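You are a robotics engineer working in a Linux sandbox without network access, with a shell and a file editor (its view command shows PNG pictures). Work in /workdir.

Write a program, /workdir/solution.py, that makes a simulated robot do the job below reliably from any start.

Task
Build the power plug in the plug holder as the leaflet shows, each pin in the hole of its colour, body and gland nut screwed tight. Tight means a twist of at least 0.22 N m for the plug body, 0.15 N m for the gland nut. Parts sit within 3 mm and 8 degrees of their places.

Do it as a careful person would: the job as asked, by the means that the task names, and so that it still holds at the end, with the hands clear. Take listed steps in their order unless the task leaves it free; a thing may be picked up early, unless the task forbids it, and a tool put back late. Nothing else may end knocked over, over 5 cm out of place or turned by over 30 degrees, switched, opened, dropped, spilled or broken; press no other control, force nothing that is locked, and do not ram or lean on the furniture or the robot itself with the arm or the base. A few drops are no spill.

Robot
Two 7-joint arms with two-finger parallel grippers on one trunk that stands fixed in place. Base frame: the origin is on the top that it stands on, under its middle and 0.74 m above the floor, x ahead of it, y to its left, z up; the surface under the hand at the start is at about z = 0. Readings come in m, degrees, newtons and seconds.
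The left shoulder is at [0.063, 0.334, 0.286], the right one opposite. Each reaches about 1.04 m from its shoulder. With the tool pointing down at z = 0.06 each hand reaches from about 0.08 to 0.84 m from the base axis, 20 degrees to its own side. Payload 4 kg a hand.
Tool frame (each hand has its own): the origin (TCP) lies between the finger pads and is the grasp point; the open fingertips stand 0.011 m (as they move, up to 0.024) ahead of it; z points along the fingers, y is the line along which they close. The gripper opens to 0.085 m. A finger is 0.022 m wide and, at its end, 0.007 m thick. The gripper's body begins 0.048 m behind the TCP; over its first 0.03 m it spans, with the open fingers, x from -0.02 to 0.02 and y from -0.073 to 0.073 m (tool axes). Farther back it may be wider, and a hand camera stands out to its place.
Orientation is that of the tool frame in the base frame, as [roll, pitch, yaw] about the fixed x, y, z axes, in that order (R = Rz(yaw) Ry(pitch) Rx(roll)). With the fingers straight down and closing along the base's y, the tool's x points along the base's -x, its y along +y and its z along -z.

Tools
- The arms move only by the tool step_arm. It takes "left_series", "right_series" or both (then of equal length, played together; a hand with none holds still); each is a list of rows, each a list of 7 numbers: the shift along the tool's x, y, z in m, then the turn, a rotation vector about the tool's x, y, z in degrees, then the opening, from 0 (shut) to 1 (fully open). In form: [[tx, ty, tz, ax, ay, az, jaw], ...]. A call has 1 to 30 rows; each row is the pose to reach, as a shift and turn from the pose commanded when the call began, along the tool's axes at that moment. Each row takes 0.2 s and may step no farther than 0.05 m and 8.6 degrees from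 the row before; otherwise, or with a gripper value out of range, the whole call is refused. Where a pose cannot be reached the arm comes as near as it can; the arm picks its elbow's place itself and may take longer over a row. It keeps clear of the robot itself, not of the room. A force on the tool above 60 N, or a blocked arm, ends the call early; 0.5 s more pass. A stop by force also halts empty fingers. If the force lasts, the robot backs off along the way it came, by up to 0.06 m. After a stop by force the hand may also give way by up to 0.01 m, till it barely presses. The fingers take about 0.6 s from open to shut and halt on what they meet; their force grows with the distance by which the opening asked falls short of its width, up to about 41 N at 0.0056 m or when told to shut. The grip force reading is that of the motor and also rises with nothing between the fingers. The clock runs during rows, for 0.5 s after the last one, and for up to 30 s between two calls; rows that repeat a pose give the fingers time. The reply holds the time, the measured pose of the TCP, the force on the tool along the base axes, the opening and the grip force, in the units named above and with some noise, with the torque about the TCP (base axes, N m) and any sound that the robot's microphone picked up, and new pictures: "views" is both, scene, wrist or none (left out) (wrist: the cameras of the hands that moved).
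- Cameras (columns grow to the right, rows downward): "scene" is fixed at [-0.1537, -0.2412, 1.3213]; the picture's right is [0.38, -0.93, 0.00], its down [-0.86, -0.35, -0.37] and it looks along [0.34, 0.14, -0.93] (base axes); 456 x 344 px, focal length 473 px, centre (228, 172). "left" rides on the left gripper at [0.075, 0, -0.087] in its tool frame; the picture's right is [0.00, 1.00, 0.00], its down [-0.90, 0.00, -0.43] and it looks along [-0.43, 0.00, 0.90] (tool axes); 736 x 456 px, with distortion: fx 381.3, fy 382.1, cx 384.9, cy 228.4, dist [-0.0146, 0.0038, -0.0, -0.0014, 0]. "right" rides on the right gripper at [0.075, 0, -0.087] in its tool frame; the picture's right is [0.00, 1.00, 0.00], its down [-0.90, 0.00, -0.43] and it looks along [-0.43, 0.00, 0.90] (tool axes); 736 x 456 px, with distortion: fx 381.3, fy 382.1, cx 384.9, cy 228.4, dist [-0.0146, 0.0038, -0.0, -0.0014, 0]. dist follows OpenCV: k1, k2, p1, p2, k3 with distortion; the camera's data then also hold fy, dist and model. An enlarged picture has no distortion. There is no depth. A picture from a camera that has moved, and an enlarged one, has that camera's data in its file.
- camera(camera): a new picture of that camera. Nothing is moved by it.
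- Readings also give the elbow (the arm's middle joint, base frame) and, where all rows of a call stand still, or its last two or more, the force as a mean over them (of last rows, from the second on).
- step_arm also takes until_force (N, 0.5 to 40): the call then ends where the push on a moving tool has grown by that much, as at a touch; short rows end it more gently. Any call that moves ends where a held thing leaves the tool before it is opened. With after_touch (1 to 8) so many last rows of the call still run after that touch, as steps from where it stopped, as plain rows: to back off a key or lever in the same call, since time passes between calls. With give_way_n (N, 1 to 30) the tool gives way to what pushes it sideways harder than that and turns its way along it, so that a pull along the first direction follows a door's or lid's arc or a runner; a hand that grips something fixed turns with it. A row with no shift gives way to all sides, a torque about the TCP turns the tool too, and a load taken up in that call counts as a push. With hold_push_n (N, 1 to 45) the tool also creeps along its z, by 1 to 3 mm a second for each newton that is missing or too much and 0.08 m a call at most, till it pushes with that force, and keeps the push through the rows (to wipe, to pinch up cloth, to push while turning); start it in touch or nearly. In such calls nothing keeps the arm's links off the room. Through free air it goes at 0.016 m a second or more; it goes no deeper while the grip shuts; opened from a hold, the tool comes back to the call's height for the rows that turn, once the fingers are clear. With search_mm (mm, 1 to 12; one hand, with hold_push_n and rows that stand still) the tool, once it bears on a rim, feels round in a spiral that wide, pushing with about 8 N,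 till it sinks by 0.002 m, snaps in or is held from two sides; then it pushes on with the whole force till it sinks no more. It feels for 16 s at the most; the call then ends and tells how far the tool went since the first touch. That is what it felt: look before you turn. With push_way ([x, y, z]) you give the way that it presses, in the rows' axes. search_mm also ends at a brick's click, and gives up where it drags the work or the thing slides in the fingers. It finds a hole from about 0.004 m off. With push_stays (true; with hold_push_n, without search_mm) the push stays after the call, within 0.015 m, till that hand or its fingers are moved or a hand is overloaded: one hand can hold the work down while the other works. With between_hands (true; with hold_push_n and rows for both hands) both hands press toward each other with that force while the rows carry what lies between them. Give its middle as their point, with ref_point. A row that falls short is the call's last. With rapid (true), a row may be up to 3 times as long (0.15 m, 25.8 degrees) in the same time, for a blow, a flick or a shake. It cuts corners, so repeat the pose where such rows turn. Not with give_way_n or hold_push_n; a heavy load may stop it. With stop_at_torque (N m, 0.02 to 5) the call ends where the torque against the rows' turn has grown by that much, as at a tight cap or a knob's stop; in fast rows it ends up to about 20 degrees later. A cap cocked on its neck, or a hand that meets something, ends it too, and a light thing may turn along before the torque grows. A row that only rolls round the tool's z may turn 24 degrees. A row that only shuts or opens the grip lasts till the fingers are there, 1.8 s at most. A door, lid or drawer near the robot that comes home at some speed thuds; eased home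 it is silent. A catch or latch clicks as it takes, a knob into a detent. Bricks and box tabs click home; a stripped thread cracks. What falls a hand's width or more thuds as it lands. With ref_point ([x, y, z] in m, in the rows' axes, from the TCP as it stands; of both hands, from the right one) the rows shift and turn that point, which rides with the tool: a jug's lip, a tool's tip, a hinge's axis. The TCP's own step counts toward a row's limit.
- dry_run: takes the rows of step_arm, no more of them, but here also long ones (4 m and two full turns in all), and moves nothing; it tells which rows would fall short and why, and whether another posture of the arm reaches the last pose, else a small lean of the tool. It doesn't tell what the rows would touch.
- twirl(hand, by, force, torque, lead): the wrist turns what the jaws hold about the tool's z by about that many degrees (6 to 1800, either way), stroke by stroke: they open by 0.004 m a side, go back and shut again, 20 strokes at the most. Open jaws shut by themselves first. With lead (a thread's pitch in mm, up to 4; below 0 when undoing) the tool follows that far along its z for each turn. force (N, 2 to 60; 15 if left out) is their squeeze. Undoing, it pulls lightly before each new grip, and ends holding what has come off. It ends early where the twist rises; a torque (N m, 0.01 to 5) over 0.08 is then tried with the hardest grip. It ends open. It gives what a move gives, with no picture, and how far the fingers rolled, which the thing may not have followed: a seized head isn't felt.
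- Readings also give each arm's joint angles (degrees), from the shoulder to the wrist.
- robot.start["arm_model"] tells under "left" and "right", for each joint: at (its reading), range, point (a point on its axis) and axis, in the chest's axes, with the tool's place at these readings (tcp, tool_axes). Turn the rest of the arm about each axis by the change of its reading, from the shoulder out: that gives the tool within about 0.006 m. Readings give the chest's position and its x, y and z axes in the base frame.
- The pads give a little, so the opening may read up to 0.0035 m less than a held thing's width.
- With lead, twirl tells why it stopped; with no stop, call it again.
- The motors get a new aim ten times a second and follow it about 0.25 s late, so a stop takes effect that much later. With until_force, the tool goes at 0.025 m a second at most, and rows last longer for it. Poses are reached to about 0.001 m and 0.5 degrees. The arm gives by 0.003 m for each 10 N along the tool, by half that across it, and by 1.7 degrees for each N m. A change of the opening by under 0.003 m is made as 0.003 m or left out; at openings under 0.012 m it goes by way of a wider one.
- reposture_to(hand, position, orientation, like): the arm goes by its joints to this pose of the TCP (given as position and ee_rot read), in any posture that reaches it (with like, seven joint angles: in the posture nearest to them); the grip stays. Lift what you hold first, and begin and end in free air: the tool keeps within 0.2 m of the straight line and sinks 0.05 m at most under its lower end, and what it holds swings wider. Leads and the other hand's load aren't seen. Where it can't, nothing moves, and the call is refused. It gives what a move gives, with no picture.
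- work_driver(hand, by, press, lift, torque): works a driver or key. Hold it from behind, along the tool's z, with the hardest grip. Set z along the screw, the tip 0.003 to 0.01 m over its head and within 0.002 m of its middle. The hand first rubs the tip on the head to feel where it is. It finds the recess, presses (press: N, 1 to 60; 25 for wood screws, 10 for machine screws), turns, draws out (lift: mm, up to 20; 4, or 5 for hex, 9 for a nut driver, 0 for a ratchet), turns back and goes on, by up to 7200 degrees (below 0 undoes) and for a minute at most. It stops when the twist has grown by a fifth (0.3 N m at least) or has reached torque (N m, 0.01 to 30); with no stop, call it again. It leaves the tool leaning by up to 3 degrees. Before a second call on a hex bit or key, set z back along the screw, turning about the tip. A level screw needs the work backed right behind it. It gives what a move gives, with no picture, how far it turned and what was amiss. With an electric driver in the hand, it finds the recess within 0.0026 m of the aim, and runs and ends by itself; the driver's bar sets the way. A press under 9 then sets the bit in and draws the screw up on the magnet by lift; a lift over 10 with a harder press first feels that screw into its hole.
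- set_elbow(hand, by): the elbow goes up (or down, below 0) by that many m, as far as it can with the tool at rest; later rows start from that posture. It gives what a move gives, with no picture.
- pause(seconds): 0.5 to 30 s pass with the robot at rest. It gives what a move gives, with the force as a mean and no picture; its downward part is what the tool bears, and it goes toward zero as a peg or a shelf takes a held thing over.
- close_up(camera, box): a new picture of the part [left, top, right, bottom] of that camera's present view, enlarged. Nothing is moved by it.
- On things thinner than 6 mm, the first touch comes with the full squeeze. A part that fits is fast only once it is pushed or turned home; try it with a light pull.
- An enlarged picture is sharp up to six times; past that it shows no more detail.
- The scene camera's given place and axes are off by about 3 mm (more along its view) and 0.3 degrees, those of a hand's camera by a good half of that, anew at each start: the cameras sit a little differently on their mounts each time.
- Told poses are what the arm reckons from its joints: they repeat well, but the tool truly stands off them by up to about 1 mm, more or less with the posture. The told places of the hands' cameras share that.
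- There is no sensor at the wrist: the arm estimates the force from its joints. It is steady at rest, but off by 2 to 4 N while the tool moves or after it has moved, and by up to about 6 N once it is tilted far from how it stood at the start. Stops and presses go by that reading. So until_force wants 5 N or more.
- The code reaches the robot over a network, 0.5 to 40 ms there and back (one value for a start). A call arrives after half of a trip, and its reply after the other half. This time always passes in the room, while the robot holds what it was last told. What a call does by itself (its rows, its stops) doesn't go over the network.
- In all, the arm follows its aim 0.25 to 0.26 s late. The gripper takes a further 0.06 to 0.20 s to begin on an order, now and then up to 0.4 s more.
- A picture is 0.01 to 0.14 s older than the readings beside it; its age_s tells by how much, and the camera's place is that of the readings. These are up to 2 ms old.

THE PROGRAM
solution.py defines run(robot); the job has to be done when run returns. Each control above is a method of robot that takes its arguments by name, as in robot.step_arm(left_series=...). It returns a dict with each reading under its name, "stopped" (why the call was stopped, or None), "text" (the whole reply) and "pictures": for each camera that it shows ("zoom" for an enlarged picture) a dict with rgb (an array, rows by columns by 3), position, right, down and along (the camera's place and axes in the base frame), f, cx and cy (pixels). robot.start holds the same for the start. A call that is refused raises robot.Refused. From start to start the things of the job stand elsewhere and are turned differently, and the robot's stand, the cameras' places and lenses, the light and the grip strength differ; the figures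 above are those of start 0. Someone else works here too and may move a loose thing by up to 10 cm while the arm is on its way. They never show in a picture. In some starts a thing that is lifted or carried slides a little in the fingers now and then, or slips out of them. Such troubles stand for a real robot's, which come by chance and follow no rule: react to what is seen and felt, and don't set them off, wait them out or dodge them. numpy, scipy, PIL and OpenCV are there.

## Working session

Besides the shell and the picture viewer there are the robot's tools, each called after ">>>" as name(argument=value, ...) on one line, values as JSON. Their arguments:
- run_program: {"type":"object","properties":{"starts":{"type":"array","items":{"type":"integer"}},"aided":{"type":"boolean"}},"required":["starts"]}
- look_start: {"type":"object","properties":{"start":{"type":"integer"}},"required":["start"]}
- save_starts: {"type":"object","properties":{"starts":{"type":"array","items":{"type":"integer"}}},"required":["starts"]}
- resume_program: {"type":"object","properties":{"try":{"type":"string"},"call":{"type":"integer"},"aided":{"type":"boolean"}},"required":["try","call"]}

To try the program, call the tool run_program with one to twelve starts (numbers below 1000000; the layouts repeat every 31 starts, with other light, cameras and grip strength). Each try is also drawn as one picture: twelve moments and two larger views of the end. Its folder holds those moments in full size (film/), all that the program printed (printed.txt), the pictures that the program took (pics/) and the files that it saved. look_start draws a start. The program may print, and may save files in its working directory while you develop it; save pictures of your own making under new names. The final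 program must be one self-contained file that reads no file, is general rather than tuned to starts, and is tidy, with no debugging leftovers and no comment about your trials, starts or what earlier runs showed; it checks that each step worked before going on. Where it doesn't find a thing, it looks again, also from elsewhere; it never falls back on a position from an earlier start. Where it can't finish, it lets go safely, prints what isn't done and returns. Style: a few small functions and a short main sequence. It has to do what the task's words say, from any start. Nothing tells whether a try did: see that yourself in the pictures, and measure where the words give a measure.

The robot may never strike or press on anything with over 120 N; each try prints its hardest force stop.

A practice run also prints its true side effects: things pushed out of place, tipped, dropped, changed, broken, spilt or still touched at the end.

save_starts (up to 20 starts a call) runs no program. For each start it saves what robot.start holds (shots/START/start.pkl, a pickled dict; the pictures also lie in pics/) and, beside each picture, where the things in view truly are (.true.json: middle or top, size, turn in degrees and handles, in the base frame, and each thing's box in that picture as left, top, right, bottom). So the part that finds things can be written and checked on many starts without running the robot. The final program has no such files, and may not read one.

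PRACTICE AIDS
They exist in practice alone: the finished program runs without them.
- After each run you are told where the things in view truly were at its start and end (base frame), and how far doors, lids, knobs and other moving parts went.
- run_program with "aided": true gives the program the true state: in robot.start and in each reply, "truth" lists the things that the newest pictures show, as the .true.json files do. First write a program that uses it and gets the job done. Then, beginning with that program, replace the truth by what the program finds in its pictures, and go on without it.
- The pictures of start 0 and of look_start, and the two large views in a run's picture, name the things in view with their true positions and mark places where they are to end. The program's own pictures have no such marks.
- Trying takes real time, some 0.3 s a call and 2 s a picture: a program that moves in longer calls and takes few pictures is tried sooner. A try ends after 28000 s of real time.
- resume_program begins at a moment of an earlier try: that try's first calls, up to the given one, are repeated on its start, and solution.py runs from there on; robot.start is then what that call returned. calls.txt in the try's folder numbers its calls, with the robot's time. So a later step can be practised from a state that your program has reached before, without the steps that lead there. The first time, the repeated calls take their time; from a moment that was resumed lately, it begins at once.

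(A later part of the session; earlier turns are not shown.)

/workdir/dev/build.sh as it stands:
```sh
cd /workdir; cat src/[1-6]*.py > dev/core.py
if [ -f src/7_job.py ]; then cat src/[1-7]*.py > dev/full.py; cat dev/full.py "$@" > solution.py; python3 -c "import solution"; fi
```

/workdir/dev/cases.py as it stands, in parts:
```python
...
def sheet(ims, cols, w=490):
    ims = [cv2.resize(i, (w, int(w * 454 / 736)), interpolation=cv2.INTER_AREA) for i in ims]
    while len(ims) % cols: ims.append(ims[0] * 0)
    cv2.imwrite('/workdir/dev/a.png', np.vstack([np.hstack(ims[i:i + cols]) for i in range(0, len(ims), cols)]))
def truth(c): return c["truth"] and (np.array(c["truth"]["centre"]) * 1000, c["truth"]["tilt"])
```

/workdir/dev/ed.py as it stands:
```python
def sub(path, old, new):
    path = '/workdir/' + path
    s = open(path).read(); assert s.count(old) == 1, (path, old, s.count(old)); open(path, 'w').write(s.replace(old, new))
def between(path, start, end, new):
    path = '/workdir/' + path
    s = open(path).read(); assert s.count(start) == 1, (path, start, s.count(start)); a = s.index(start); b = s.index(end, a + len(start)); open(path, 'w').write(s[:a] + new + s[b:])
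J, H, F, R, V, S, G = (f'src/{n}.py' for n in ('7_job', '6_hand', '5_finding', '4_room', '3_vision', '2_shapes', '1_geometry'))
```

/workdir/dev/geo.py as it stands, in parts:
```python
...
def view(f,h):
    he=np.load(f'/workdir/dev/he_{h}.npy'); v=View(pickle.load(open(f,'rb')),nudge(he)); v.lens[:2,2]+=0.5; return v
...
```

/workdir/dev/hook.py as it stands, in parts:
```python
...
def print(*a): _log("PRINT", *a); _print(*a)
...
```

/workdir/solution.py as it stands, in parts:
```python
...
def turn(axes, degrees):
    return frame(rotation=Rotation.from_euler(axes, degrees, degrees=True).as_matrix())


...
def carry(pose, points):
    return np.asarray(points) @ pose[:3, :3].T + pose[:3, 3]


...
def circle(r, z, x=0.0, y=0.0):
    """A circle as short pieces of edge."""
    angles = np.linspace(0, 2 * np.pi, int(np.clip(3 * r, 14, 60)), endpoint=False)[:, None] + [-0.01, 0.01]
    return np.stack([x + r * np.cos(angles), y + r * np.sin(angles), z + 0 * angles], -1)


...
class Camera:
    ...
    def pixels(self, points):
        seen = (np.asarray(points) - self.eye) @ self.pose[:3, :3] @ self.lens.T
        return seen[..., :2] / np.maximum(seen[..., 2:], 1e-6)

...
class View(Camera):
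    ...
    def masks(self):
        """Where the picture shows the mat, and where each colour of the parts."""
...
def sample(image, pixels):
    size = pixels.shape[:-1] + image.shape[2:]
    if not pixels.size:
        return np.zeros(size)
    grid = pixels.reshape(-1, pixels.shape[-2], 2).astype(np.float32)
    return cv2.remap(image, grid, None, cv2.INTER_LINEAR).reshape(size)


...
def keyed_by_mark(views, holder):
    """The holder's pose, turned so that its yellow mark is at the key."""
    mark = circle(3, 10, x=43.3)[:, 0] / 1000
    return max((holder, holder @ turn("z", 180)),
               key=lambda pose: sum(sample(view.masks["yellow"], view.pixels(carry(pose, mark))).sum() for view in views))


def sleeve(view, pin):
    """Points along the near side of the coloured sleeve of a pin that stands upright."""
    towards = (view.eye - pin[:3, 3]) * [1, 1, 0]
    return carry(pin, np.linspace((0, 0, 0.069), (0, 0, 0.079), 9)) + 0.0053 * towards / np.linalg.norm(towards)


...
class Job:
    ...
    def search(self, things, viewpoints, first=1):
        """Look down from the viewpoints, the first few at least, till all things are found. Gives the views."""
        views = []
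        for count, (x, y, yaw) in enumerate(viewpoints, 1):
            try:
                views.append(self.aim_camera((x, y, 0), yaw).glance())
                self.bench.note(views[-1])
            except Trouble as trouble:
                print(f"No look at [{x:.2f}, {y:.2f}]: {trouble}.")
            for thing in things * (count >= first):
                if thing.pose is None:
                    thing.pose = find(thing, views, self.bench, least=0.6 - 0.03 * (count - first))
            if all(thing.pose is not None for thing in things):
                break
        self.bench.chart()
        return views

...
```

```bash
cd /workdir/dev; python3 - <<'E'
from ed import *
between(J, "    mark = circle(3, 10, x=43.3)[:, 0] / 1000\n", "\n\ndef sleeve", '''    sides, mark = [holder, holder @ turn("z", 180)], circle(3, 10, x=43.3)[:, 0] / 1000
    votes = [[sample(view.masks["yellow"], view.pixels(carry(side, mark))).sum() for side in sides] for view in views]
    return sides[np.sum(votes, 0).argmax()]
''')
sub(J, '''    except Trouble as trouble:
        print(f"Not done: {', '.join(part.name for part in job.parts if part not in job.stack)}, because {trouble}.")
''', '''    except Exception as trouble:  # whatever it was, the hands must still let go
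        missing = ", ".join(part.name for part in job.parts if part not in job.stack)
        print(f"Not done: {missing}, because {trouble}.")
''')
E
cd ..; sh dev/build.sh; awk 'length>120{print FILENAME":"FNR": "$0}' src/*.py; python3 - <<'E'
import ast,re,collections
s=open('/workdir/solution.py').read(); t=ast.parse(s)
words=collections.Counter(re.findall(r'[A-Za-z_]\w*',re.sub(r'#.*','',re.sub(r'""".*?"""','',s,flags=re.S))))
defs=set()
for n in ast.walk(t):
    if isinstance(n,(ast.FunctionDef,ast.ClassDef)): defs.add(n.name)
    if isinstance(n,ast.alias): defs.add(n.asname or n.name)
    if isinstance(n,ast.Name) and isinstance(n.ctx,ast.Store): defs.add(n.id)
    if isinstance(n,ast.Attribute) and isinstance(n.ctx,ast.Store): defs.add(n.attr)
print([d for d in defs if words[d]<2])
for f in ast.walk(t):
    if isinstance(f,ast.FunctionDef):
        st={n.id for n in ast.walk(f) if isinstance(n,ast.Name) and isinstance(n.ctx,ast.Store)}|{a.arg for a in f.args.args}
        ld={n.id for n in ast.walk(f) if isinstance(n,ast.Name) and isinstance(n.ctx,ast.Load)}
        if st-ld-{'_','self'}: print(f.name,st-ld)
print(sorted([(f.end_lineno-f.lineno+1,f.name) for f in ast.walk(t) if isinstance(f,ast.FunctionDef)])[-12:])
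E
grep -n "truth\|open(\|print(" solution.py; cp solution.py dev/final_a.py
```

```text
[]
edges {'eye', 'self'}
[(20, 'find_again'), (20, 'finish'), (21, 'glide'), (21, 'match'), (23, 'check'), (23, 'fit'), (23, 'insert'), (25, 'build_in'), (30, 'pick'), (32, 'draw'), (32, 'sight'), (32, 'ways')]
1270:                print(f"No look at [{x:.2f}, {y:.2f}]: {trouble}.")
1731:                print(f"Trying again: {trouble}.")
1743:                print(f"While the {hand.side} hand withdrew: {trouble}.")
1754:        print(f"Not done: {missing}, because {trouble}.")
```

>>> run_program(starts=[1000,1001,1002,1003,1004,1005,1006,1007,1008,1009,1010,1011])

```text
start 1000: the program ran to its end; ended at 898 s after 498 calls; force stops 0; side effects: none; picture: runs/085_start1000/film.png
truly, at the start (base frame, m): plug shell middle [0.337, 0.472, 0.032], turned 172.0 degrees; contact carrier middle [0.392, 0.179, 0.015], turned -88.0 degrees; green contact pin middle [0.23, -0.248, 0.049], turned -90.0 degrees; brown contact pin middle [0.23, -0.134, 0.048], turned -90.0 degrees; black contact pin middle [0.23, -0.286, 0.048], turned -90.0 degrees; blue contact pin middle [0.23, -0.21, 0.048], turned -90.0 degrees; pin retainer middle [0.112, 0.447, 0.006], turned 115.0 degrees; sealing ring middle [0.165, 0.199, 0.004], turned 162.0 degrees; clamping cage middle [0.236, -0.023, 0.012], turned 94.0 degrees; cable grommet middle [0.347, -0.315, 0.013], turned -68.0 degrees; plug body middle [0.302, 0.298, 0.03], turned 18.0 degrees; gland nut middle [0.087, 0.064, 0.017], turned 26.0 degrees; parts carton middle [0.605, 0.46, 0.075], turned -87.0 degrees; leaflet middle [0.61, 0.067, 0.133], turned -85.0 degrees; parts carton middle [0.605, -0.34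, 0.075], turned -92.0 degrees
truly, at the end (base frame, m): plug shell middle [0.239, 0.125, 0.042], turned -91.0 degrees; contact carrier middle [0.239, 0.125, 0.069], turned -91.0 degrees; pin retainer middle [0.24, 0.125, 0.092], turned -19.0 degrees; sealing ring middle [0.24, 0.125, 0.061], turned 172.0 degrees; cable grommet middle [0.24, 0.125, 0.149], turned -58.0 degrees; plug body middle [0.24, 0.125, 0.104], turned 2.0 degrees; gland nut middle [0.24, 0.125, 0.15], turned 126.0 degrees

start 1001: the program ran to its end; ended at 979 s after 519 calls; force stops 0; side effects: none; picture: runs/085_start1001/film.png
truly, at the start (base frame, m): plug shell middle [0.101, 0.206, 0.032], turned -98.0 degrees; contact carrier middle [0.142, 0.398, 0.015], turned -127.0 degrees; green contact pin middle [0.23, -0.148, 0.049], turned -90.0 degrees; pin retainer middle [0.372, 0.205, 0.006], turned 71.0 degrees; sealing ring middle [0.116, 0.534, 0.004], turned -11.0 degrees; clamping cage middle [0.327, 0.042, 0.012], turned -105.0 degrees; cable grommet middle [0.152, 0.087, 0.013], turned -63.0 degrees; plug body middle [0.263, 0.45, 0.03], turned -144.0 degrees; gland nut middle [0.16, -0.246, 0.017], turned 66.0 degrees; leaflet middle [0.557, 0.176, 0.133], turned -87.0 degrees; parts carton middle [0.605, -0.24, 0.075], turned -92.0 degrees; parts carton middle [0.605, 0.56, 0.075], turned -87.0 degrees
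truly, at the end (base frame, m): plug shell middle [0.238, 0.225, 0.042], turned -90.0 degrees; contact carrier middle [0.238, 0.225, 0.069], turned -92.0 degrees; pin retainer middle [0.239, 0.225, 0.092], turned 124.0 degrees; sealing ring middle [0.24, 0.226, 0.061], turned -48.0 degrees; cable grommet middle [0.239, 0.225, 0.149], turned -60.0 degrees; plug body middle [0.24, 0.225, 0.104], turned -120.0 degrees; gland nut middle [0.24, 0.225, 0.15], turned -100.0 degrees

start 1002: the program ran to its end; ended at 953 s after 513 calls; force stops 0; side effects: none; picture: runs/085_start1002/film.png
truly, at the start (base frame, m): plug shell middle [0.204, 0.021, 0.032], turned 53.0 degrees; contact carrier middle [0.348, 0.214, 0.015], turned -56.0 degrees; pin retainer middle [0.178, 0.237, 0.006], turned 55.0 degrees; sealing ring middle [0.177, 0.509, 0.004], turned -27.0 degrees; clamping cage middle [0.106, 0.047, 0.012], turned 18.0 degrees; cable grommet middle [0.103, -0.061, 0.013], turned -130.0 degrees; plug body middle [0.31, 0.054, 0.03], turned -104.0 degrees; gland nut middle [0.349, -0.172, 0.017], turned 86.0 degrees; leaflet middle [0.513, 0.076, 0.133], turned -90.0 degrees; parts carton middle [0.555, -0.34, 0.075], turned -92.0 degrees
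truly, at the end (base frame, m): plug shell middle [0.188, 0.125, 0.042], turned -92.0 degrees; sealing ring middle [0.189, 0.125, 0.061], turned -103.0 degrees; clamping cage middle [0.19, 0.125, 0.141], turned -25.0 degrees; cable grommet middle [0.19, 0.124, 0.149], turned -100.0 degrees; plug body middle [0.19, 0.125, 0.104], turned -16.0 degrees; gland nut middle [0.19, 0.125, 0.15], turned -58.0 degrees

start 1003: the program ran to its end; ended at 954 s after 491 calls; force stops 0; side effects: none; picture: runs/085_start1003/film.png
truly, at the start (base frame, m): plug shell middle [0.318, 0.188, 0.032], turned 169.0 degrees; contact carrier middle [0.148, 0.269, 0.015], turned -93.0 degrees; brown contact pin middle [0.18, -0.084, 0.048], turned -90.0 degrees; grey contact pin middle [0.18, -0.122, 0.048], turned -90.0 degrees; blue contact pin middle [0.18, -0.16, 0.048], turned -90.0 degrees; sealing ring middle [0.279, 0.07, 0.004], turned -124.0 degrees; clamping cage middle [0.072, -0.048, 0.012], turned -136.0 degrees; cable grommet middle [0.183, 0.078, 0.013], turned 34.0 degrees; plug body middle [0.265, 0.479, 0.03], turned 24.0 degrees; parts carton middle [0.555, 0.51, 0.075], turned -87.0 degrees; parts carton middle [0.555, -0.29, 0.075], turned -92.0 degrees; leaflet middle [0.555, 0.132, 0.133], turned -92.0 degrees
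truly, at the end (base frame, m): plug shell middle [0.188, 0.175, 0.042], turned -91.0 degrees; contact carrier middle [0.189, 0.175, 0.069], turned -91.0 degrees; pin retainer middle [0.19, 0.175, 0.092], turned -164.0 degrees; sealing ring middle [0.19, 0.175, 0.061], turned -104.0 degrees; cable grommet middle [0.191, 0.175, 0.149], turned 84.0 degrees; plug body middle [0.19, 0.175, 0.104], turned 33.0 degrees; gland nut middle [0.19, 0.175, 0.15], turned 54.0 degrees

start 1004: the program ran to its end; ended at 872 s after 466 calls; force stops 0; side effects: none; picture: runs/085_start1004/film.png
truly, at the start (base frame, m): plug shell middle [0.186, -0.158, 0.032], turned 103.0 degrees; contact carrier middle [0.076, 0.096, 0.015], turned -140.0 degrees; green contact pin middle [0.18, -0.398, 0.049], turned -90.0 degrees; pin retainer middle [0.243, 0.148, 0.006], turned -125.0 degrees; sealing ring middle [0.39, 0.218, 0.004], turned -1.0 degrees; clamping cage middle [0.27, -0.515, 0.012], turned 171.0 degrees; cable grommet middle [0.078, -0.096, 0.013], turned -97.0 degrees; plug body middle [0.324, 0.046, 0.03], turned 155.0 degrees; gland nut middle [0.268, -0.168, 0.017], turned -10.0 degrees; parts carton middle [0.555, -0.49, 0.075], turned -92.0 degrees; leaflet middle [0.536, -0.102, 0.133], turned -105.0 degrees; parts carton middle [0.555, 0.31, 0.075], turned -87.0 degrees
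truly, at the end (base frame, m): plug shell middle [0.188, -0.025, 0.042], turned -90.0 degrees; contact carrier middle [0.188, -0.025, 0.069], turned -91.0 degrees; green contact pin middle [0.174, -0.025, 0.062], turned -125.0 degrees; brown contact pin middle [0.184, -0.039, 0.063], turned -104.0 degrees; black contact pin middle [0.201, -0.034, 0.063], turned -149.0 degrees; grey contact pin middle [0.202, -0.016, 0.063], turned -75.0 degrees; blue contact pin middle [0.185, -0.01, 0.063], turned -75.0 degrees; pin retainer middle [0.189, -0.025, 0.092], turned -91.0 degrees; sealing ring middle [0.19, -0.025, 0.061], turned 20.0 degrees; clamping cage middle [0.19, -0.024, 0.141], turned -23.0 degrees; cable grommet middle [0.19, -0.025, 0.149], turned -45.0 degrees; plug body middle [0.19, -0.025, 0.104], turned -9.0 degrees; gland nut middle [0.19, -0.025, 0.15], turned 138.0 degrees

start 1005: the program ran to its end; ended at 922 s after 490 calls; force stops 0; side effects: none; picture: runs/085_start1005/film.png
truly, at the start (base frame, m): plug shell middle [0.102, 0.031, 0.032], turned -87.0 degrees; contact carrier middle [0.133, 0.212, 0.015], turned 92.0 degrees; green contact pin middle [0.23, -0.298, 0.049], turned -90.0 degrees; brown contact pin middle [0.23, -0.184, 0.048], turned -90.0 degrees; black contact pin middle [0.23, -0.336, 0.048], turned -90.0 degrees; grey contact pin middle [0.23, -0.222, 0.048], turned -90.0 degrees; blue contact pin middle [0.23, -0.26, 0.048], turned -90.0 degrees; sealing ring middle [0.266, 0.369, 0.004], turned -82.0 degrees; clamping cage middle [0.123, -0.09, 0.012], turned -75.0 degrees; cable grommet middle [0.387, 0.048, 0.013], turned -137.0 degrees; plug body middle [0.365, 0.256, 0.03],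 turned 178.0 degrees; gland nut middle [0.33, -0.299, 0.017], turned -107.0 degrees; leaflet middle [0.598, 0.02, 0.133], turned -84.0 degrees; parts carton middle [0.605, -0.39, 0.075], turned -92.0 degrees
truly, at the end (base frame, m): plug shell middle [0.239, 0.075, 0.042], turned -91.0 degrees; contact carrier middle [0.239, 0.075, 0.069], turned -91.0 degrees; green contact pin middle [0.225, 0.075, 0.062], turned 13.0 degrees; brown contact pin middle [0.235, 0.061, 0.063], turned -106.0 degrees; black contact pin middle [0.252, 0.066, 0.063], turned -75.0 degrees; grey contact pin middle [0.252, 0.084, 0.063], turned -89.0 degrees; blue contact pin middle [0.235, 0.09, 0.063], turned -91.0 degrees; sealing ring middle [0.24, 0.075, 0.061], turned -102.0 degrees; clamping cage middle [0.24, 0.074, 0.141], turned 50.0 degrees; cable grommet middle [0.24, 0.074, 0.149], turned -93.0 degrees; plug body middle [0.24, 0.075, 0.104], turned -40.0 degrees; gland nut middle [0.24, 0.075, 0.15], turned 110.0 degrees
Trying again: the green pin slipped out of the fingers.

start 1006: the program ran to its end; ended at 1002 s after 553 calls; force stops 0; side effects: none; picture: runs/085_start1006/film.png
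truly, at the start (base frame, m): plug shell middle [0.413, 0.314, 0.032], turned 48.0 degrees; contact carrier middle [0.22, 0.405, 0.015], turned -132.0 degrees; green contact pin middle [0.28, -0.298, 0.049], turned -90.0 degrees; brown contact pin middle [0.28, -0.184, 0.048], turned -90.0 degrees; black contact pin middle [0.28, -0.336, 0.048], turned -90.0 degrees; grey contact pin middle [0.28, -0.222, 0.048], turned -90.0 degrees; blue contact pin middle [0.28, -0.26, 0.048], turned -90.0 degrees; pin retainer middle [0.215, -0.034, 0.006], turned 146.0 degrees; sealing ring middle [0.442, 0.0, 0.004], turned 1.0 degrees; clamping cage middle [0.108, -0.055, 0.012], turned 150.0 degrees; cable grommet middle [0.38, -0.291, 0.013], turned -89.0 degrees; plug body middle [0.114, 0.047, 0.03], turned -175.0 degrees; gland nut middle [0.335, -0.436, 0.017], turned 84.0 degrees; leaflet middle [0.634, -0.001, 0.133], turned -103.0 degrees; parts carton middle [0.655, -0.39, 0.075], turned -92.0 degrees
truly, at the end (base frame, m): plug shell middle [0.289, 0.075, 0.042], turned -92.0 degrees; sealing ring middle [0.291, 0.075, 0.061], turned -24.0 degrees; cable grommet middle [0.29, 0.075, 0.149], turned 85.0 degrees; plug body middle [0.29, 0.075, 0.104], turned -81.0 degrees; gland nut middle [0.29, 0.075, 0.15], turned 21.0 degrees
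Trying again: the ring slipped out of the fingers.
Trying again: the grommet slipped out of the fingers.

start 1007: the program ran to its end; ended at 987 s after 519 calls; force stops 0; side effects: none; picture: runs/085_start1007/film.png
truly, at the start (base frame, m): plug shell middle [0.13, 0.115, 0.032], turned -93.0 degrees; contact carrier middle [0.197, 0.646, 0.015], turned 46.0 degrees; green contact pin middle [0.23, -0.148, 0.049], turned -90.0 degrees; black contact pin middle [0.23, -0.186, 0.048], turned -90.0 degrees; pin retainer middle [0.363, 0.453, 0.006], turned -9.0 degrees; sealing ring middle [0.36, 0.149, 0.004], turned -170.0 degrees; clamping cage middle [0.189, -0.147, 0.012], turned 16.0 degrees; cable grommet middle [0.397, 0.216, 0.013], turned 98.0 degrees; plug body middle [0.34, 0.35, 0.03], turned 121.0 degrees; gland nut middle [0.264, 0.074, 0.017], turned 86.0 degrees; leaflet middle [0.609, 0.162, 0.133], turned -90.0 degrees; parts carton middle [0.605, -0.24, 0.075], turned -92.0 degrees; parts carton middle [0.605, 0.56, 0.075], turned -87.0 degrees
truly, at the end (base frame, m): plug shell middle [0.238, 0.225, 0.042], turned -91.0 degrees; contact carrier middle [0.239, 0.225, 0.069], turned -91.0 degrees; pin retainer middle [0.24, 0.225, 0.092], turned -91.0 degrees; sealing ring middle [0.239, 0.225, 0.061], turned -164.0 degrees; cable grommet middle [0.24, 0.225, 0.149], turned -13.0 degrees; plug body middle [0.24, 0.225, 0.104], turned 45.0 degrees; gland nut middle [0.24, 0.225, 0.15], turned -57.0 degrees

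start 1008: the program ran to its end; ended at 1024 s after 558 calls; force stops 0; side effects: none; picture: runs/085_start1008/film.png
truly, at the start (base frame, m): plug shell middle [0.283, 0.234, 0.032], turned 33.0 degrees; contact carrier middle [0.177, 0.073, 0.015], turned 75.0 degrees; green contact pin middle [0.28, -0.298, 0.049], turned -90.0 degrees; pin retainer middle [0.047, 0.163, 0.006], turned 109.0 degrees; sealing ring middle [0.375, 0.125, 0.004], turned 126.0 degrees; clamping cage middle [0.156, -0.049, 0.012], turned 47.0 degrees; cable grommet middle [0.355, -0.226, 0.013], turned 161.0 degrees; plug body middle [0.408, 0.229, 0.03], turned 132.0 degrees; gland nut middle [0.155, -0.284, 0.017], turned 64.0 degrees; leaflet middle [0.613, 0.024, 0.133], turned -95.0 degrees; parts carton middle [0.655, -0.39, 0.075], turned -92.0 degrees
truly, at the end (base frame, m): plug shell middle [0.288, 0.074, 0.042], turned -91.0 degrees; contact carrier middle [0.289, 0.074, 0.069], turned -92.0 degrees; green contact pin middle [0.274, 0.075, 0.062], turned -75.0 degrees; brown contact pin middle [0.284, 0.06, 0.063], turned -33.0 degrees; black contact pin middle [0.301, 0.065, 0.063], turned -48.0 degrees; grey contact pin middle [0.302, 0.082, 0.063], turned -43.0 degrees; blue contact pin middle [0.285, 0.088, 0.063], turned -48.0 degrees; pin retainer middle [0.289, 0.074, 0.092], turned 124.0 degrees; sealing ring middle [0.29, 0.074, 0.061], turned 148.0 degrees; clamping cage middle [0.29, 0.074, 0.141], turned 119.0 degrees; cable grommet middle [0.29, 0.074, 0.149], turned 177.0 degrees; plug body middle [0.29, 0.074, 0.104], turned -56.0 degrees; gland nut middle [0.29, 0.074, 0.15], turned -102.0 degrees
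Trying again: the carrier slipped out of the fingers.
Trying again: the carrier slipped out of the fingers.

start 1009: the program ran to its end; ended at 875 s after 479 calls; force stops 0; side effects: none; picture: runs/085_start1009/film.png
truly, at the start (base frame, m): plug shell middle [0.257, 0.193, 0.032], turned -11.0 degrees; contact carrier middle [0.394, 0.113, 0.015], turned -58.0 degrees; green contact pin middle [0.28, -0.298, 0.049], turned -90.0 degrees; brown contact pin middle [0.28, -0.184, 0.048], turned -90.0 degrees; black contact pin middle [0.28, -0.336, 0.048], turned -90.0 degrees; grey contact pin middle [0.28, -0.222, 0.048], turned -90.0 degrees; blue contact pin middle [0.28, -0.26, 0.048], turned -90.0 degrees; pin retainer middle [0.2, -0.019, 0.006], turned 153.0 degrees; sealing ring middle [0.24, 0.326, 0.004], turned 51.0 degrees; clamping cage middle [0.39, -0.219, 0.012], turned -149.0 degrees; cable grommet middle [0.405, -0.273, 0.013], turned 141.0 degrees; plug body middle [0.469, -0.03, 0.03], turned 87.0 degrees; gland nut middle [0.249, -0.107, 0.017], turned 99.0 degrees; leaflet middle [0.658, 0.007, 0.133], turned -89.0 degrees; parts carton middle [0.655, -0.39, 0.075], turned -92.0 degrees; parts carton middle [0.655, 0.41, 0.075], turned -87.0 degrees
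truly, at the end (base frame, m): plug shell middle [0.288, 0.075, 0.042], turned -90.0 degrees; contact carrier middle [0.288, 0.075, 0.069], turned -89.0 degrees; green contact pin middle [0.274, 0.075, 0.062], turned -87.0 degrees; brown contact pin middle [0.285, 0.061, 0.063], turned -89.0 degrees; black contact pin middle [0.302, 0.066, 0.063], turned -43.0 degrees; grey contact pin middle [0.301, 0.084, 0.063], turned -29.0 degrees; blue contact pin middle [0.284, 0.089, 0.063], turned -59.0 degrees; pin retainer middle [0.289, 0.075, 0.092], turned 127.0 degrees; sealing ring middle [0.289, 0.075, 0.061], turned 42.0 degrees; clamping cage middle [0.29, 0.075, 0.141], turned -138.0 degrees; cable grommet middle [0.29, 0.075, 0.149], turned 151.0 degrees; plug body middle [0.29, 0.075, 0.104], turned 33.0 degrees; gland nut middle [0.29, 0.075, 0.15], turned -75.0 degrees
Trying again: the blue pin slipped out of the fingers.

start 1010: the program ran to its end; ended at 928 s after 513 calls; force stops 0; side effects: none; picture: runs/085_start1010/film.png
truly, at the start (base frame, m): plug shell middle [0.183, 0.32, 0.032], turned -85.0 degrees; contact carrier middle [0.263, 0.017, 0.015], turned -165.0 degrees; pin retainer middle [0.375, 0.321, 0.006], turned 62.0 degrees; sealing ring middle [0.29, 0.524, 0.004], turned -68.0 degrees; clamping cage middle [0.049, -0.142, 0.012], turned 125.0 degrees; cable grommet middle [0.472, 0.091, 0.013], turned 100.0 degrees; plug body middle [0.387, 0.2, 0.03], turned 91.0 degrees; gland nut middle [0.074, 0.08, 0.017], turned -108.0 degrees; leaflet middle [0.605, 0.059, 0.133], turned -88.0 degrees; parts carton middle [0.605, 0.46, 0.075], turned -87.0 degrees; parts carton middle [0.605, -0.34,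 0.075], turned -92.0 degrees
truly, at the end (base frame, m): plug shell middle [0.239, 0.125, 0.042], turned -91.0 degrees; contact carrier middle [0.239, 0.125, 0.069], turned -91.0 degrees; green contact pin middle [0.225, 0.126, 0.062], turned -91.0 degrees; brown contact pin middle [0.235, 0.111, 0.063], turned -133.0 degrees; black contact pin middle [0.252, 0.116, 0.063], turned -60.0 degrees; grey contact pin middle [0.253, 0.134, 0.063], turned -60.0 degrees; blue contact pin middle [0.236, 0.14, 0.063], turned -77.0 degrees; pin retainer middle [0.24, 0.125, 0.092], turned -19.0 degrees; sealing ring middle [0.241, 0.125, 0.061], turned -157.0 degrees; cable grommet middle [0.24, 0.125, 0.149], turned 133.0 degrees; plug body middle [0.24, 0.125, 0.104], turned 13.0 degrees; gland nut middle [0.24, 0.125, 0.15], turned 15.0 degrees
Trying again: the body slipped out of the fingers.

start 1011: the program ran to its end; ended at 947 s after 501 calls; force stops 0; side effects: none; picture: runs/085_start1011/film.png
truly, at the start (base frame, m): plug shell middle [0.214, 0.144, 0.032], turned -167.0 degrees; contact carrier middle [0.335, 0.064, 0.015], turned 130.0 degrees; green contact pin middle [0.23, -0.348, 0.049], turned -90.0 degrees; brown contact pin middle [0.23, -0.234, 0.048], turned -90.0 degrees; black contact pin middle [0.23, -0.386, 0.048], turned -90.0 degrees; grey contact pin middle [0.23, -0.272, 0.048], turned -90.0 degrees; blue contact pin middle [0.23, -0.31, 0.048], turned -90.0 degrees; pin retainer middle [0.277, 0.25, 0.006], turned -165.0 degrees; sealing ring middle [0.129, -0.059, 0.004], turned 172.0 degrees; clamping cage middle [0.304, -0.397, 0.012], turned 122.0 degrees; cable grommet middle [0.289, -0.136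, 0.013], turned -70.0 degrees; plug body middle [0.087, 0.088, 0.03], turned 179.0 degrees; gland nut middle [0.149, -0.165, 0.017], turned -15.0 degrees; leaflet middle [0.527, -0.057, 0.133], turned -100.0 degrees; parts carton middle [0.605, -0.44, 0.075], turned -92.0 degrees
truly, at the end (base frame, m): plug shell middle [0.238, 0.025, 0.042], turned -89.0 degrees; contact carrier middle [0.238, 0.025, 0.069], turned -90.0 degrees; pin retainer middle [0.24, 0.025, 0.092], turned -162.0 degrees; sealing ring middle [0.24, 0.026, 0.061], turned -179.0 degrees; cable grommet middle [0.239, 0.025, 0.149], turned -93.0 degrees; plug body middle [0.24, 0.025, 0.104], turned -75.0 degrees; gland nut middle [0.24, 0.025, 0.15], turned 162.0 degrees
```

```bash
cd /workdir; r=runs/085_start1002; ls $r; ls $r/pics | wc -l; ls $r/pics | head -8; head -5 $r/calls.txt; grep -n twirl $r/calls.txt | tail -3; cat $r/pics/$(ls $r/pics | grep json | sed -n 40p)
```

```text
calls.txt
film
film.png
pics
printed.txt
solution.py
234
000_left.json
000_left.png
000_right.json
000_right.png
000_scene.json
000_scene.png
003_left.json
003_left.png
1 1.5 s step_arm
2 2.5 s pause
3 2.6 s camera
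4 4.0 s step_arm
5 5.1 s pause
500:500 914.8 s twirl
502:502 924.5 s twirl
504:504 939.6 s twirl
{"position": [0.2874, -0.2563, 0.2655], "right": [0.2622, -0.9651, -0.0024], "down": [-0.7356, -0.2015, 0.6467], "along": [-0.6246, -0.1677, -0.7627], "f": 1587.6, "cx": 369.3, "cy": 588.9, "age_s": 0.035}
```

View /workdir/runs/085_start1002/film.png

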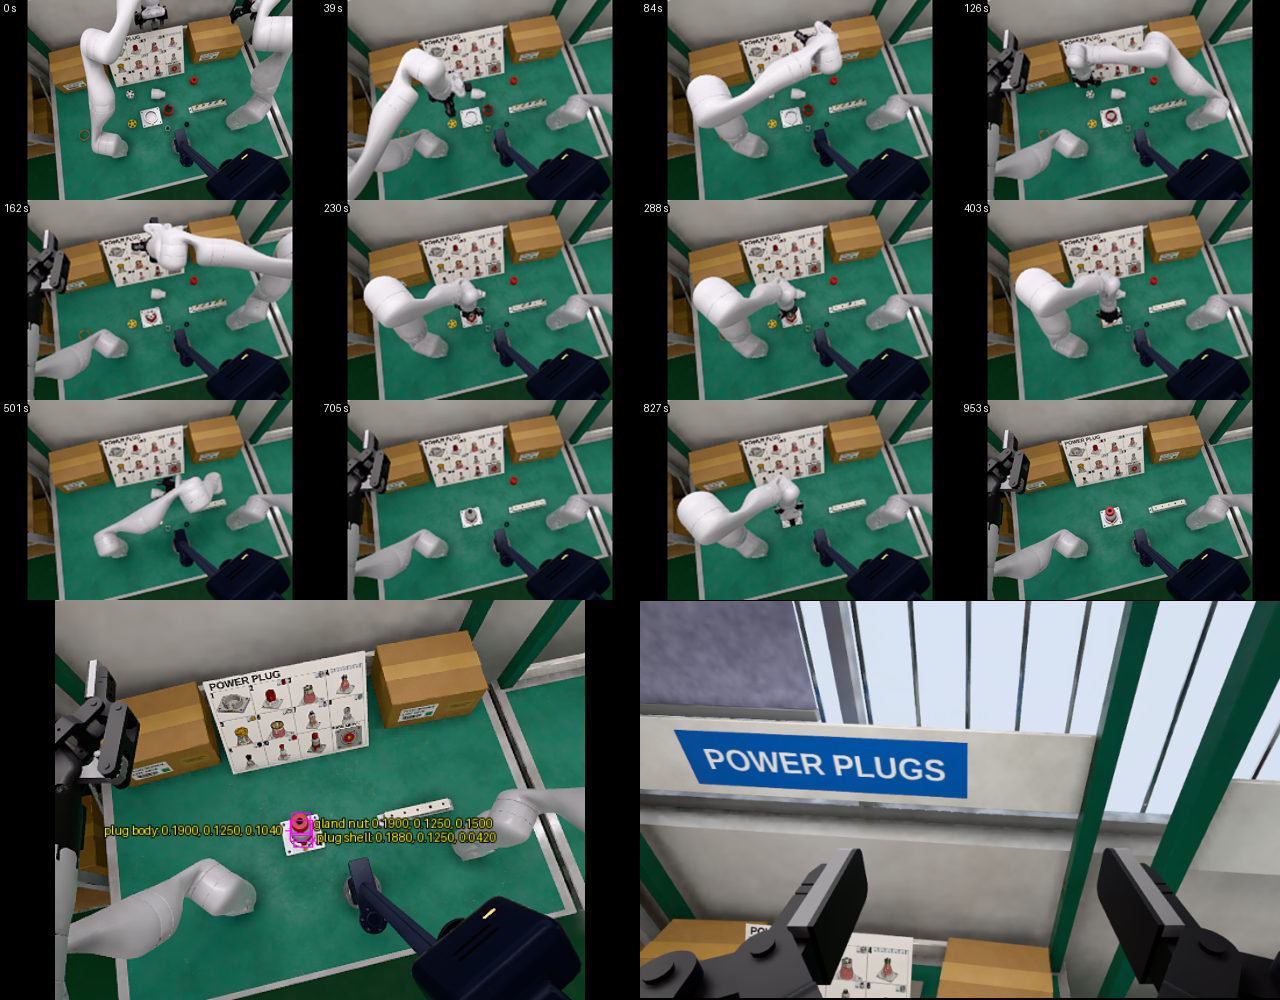

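```bash
cd /workdir; cat > dev/ver.py <<'E'
import sys,glob,cv2,numpy as np,re,os
rows=[]
for run in sorted(glob.glob('/workdir/runs/%s_*'%sys.argv[1])):
    pics={int(os.path.basename(f).split('_')[0]):f for f in glob.glob(run+'/pics/*zoom*.png')}
    ns=sorted(pics); pairs=[n for n in ns if n+1 in pics]
    def yellow(n):
        h=cv2.cvtColor(cv2.imread(pics[n]),cv2.COLOR_BGR2HSV); return ((h[...,0]>17)&(h[...,0]<32)&(h[...,1]>150)&(h[...,2]>130)).mean()
    first=next(n for n in ns if n>pairs[12] and yellow(n)>0.07)
    blue=max(n for n in pairs if n+1<first)
    ims=[]
    for n in (blue,pairs[-6]+1,pairs[-1]):
        im=cv2.imread(pics[n])[::-1,::-1]; h,w=im.shape[:2]
        c=im[:, (w-h)//2:(w+h)//2] if n!=blue else im[:int(h*.8), (w-int(h*.8))//2:(w+int(h*.8))//2]
        ims.append(cv2.resize(c,(250,250),interpolation=cv2.INTER_AREA))
    im=np.hstack(ims); cv2.putText(im,run.split('start')[1],(3,18),0,0.6,(255,255,0),2); rows.append(im)
while len(rows)%2: rows.append(rows[0]*0)
cv2.imwrite('/workdir/dev/a.png',np.vstack([np.hstack(rows[i:i+2]) for i in range(0,len(rows),2)]))
E
ls runs/085_start1002/pics | sed -n 30,36p; python3 dev/ver.py 085
```

```text
062_zoom.png
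071_zoom.json
071_zoom.png
072_zoom.json
072_zoom.png
080_zoom.json
080_zoom.png
```

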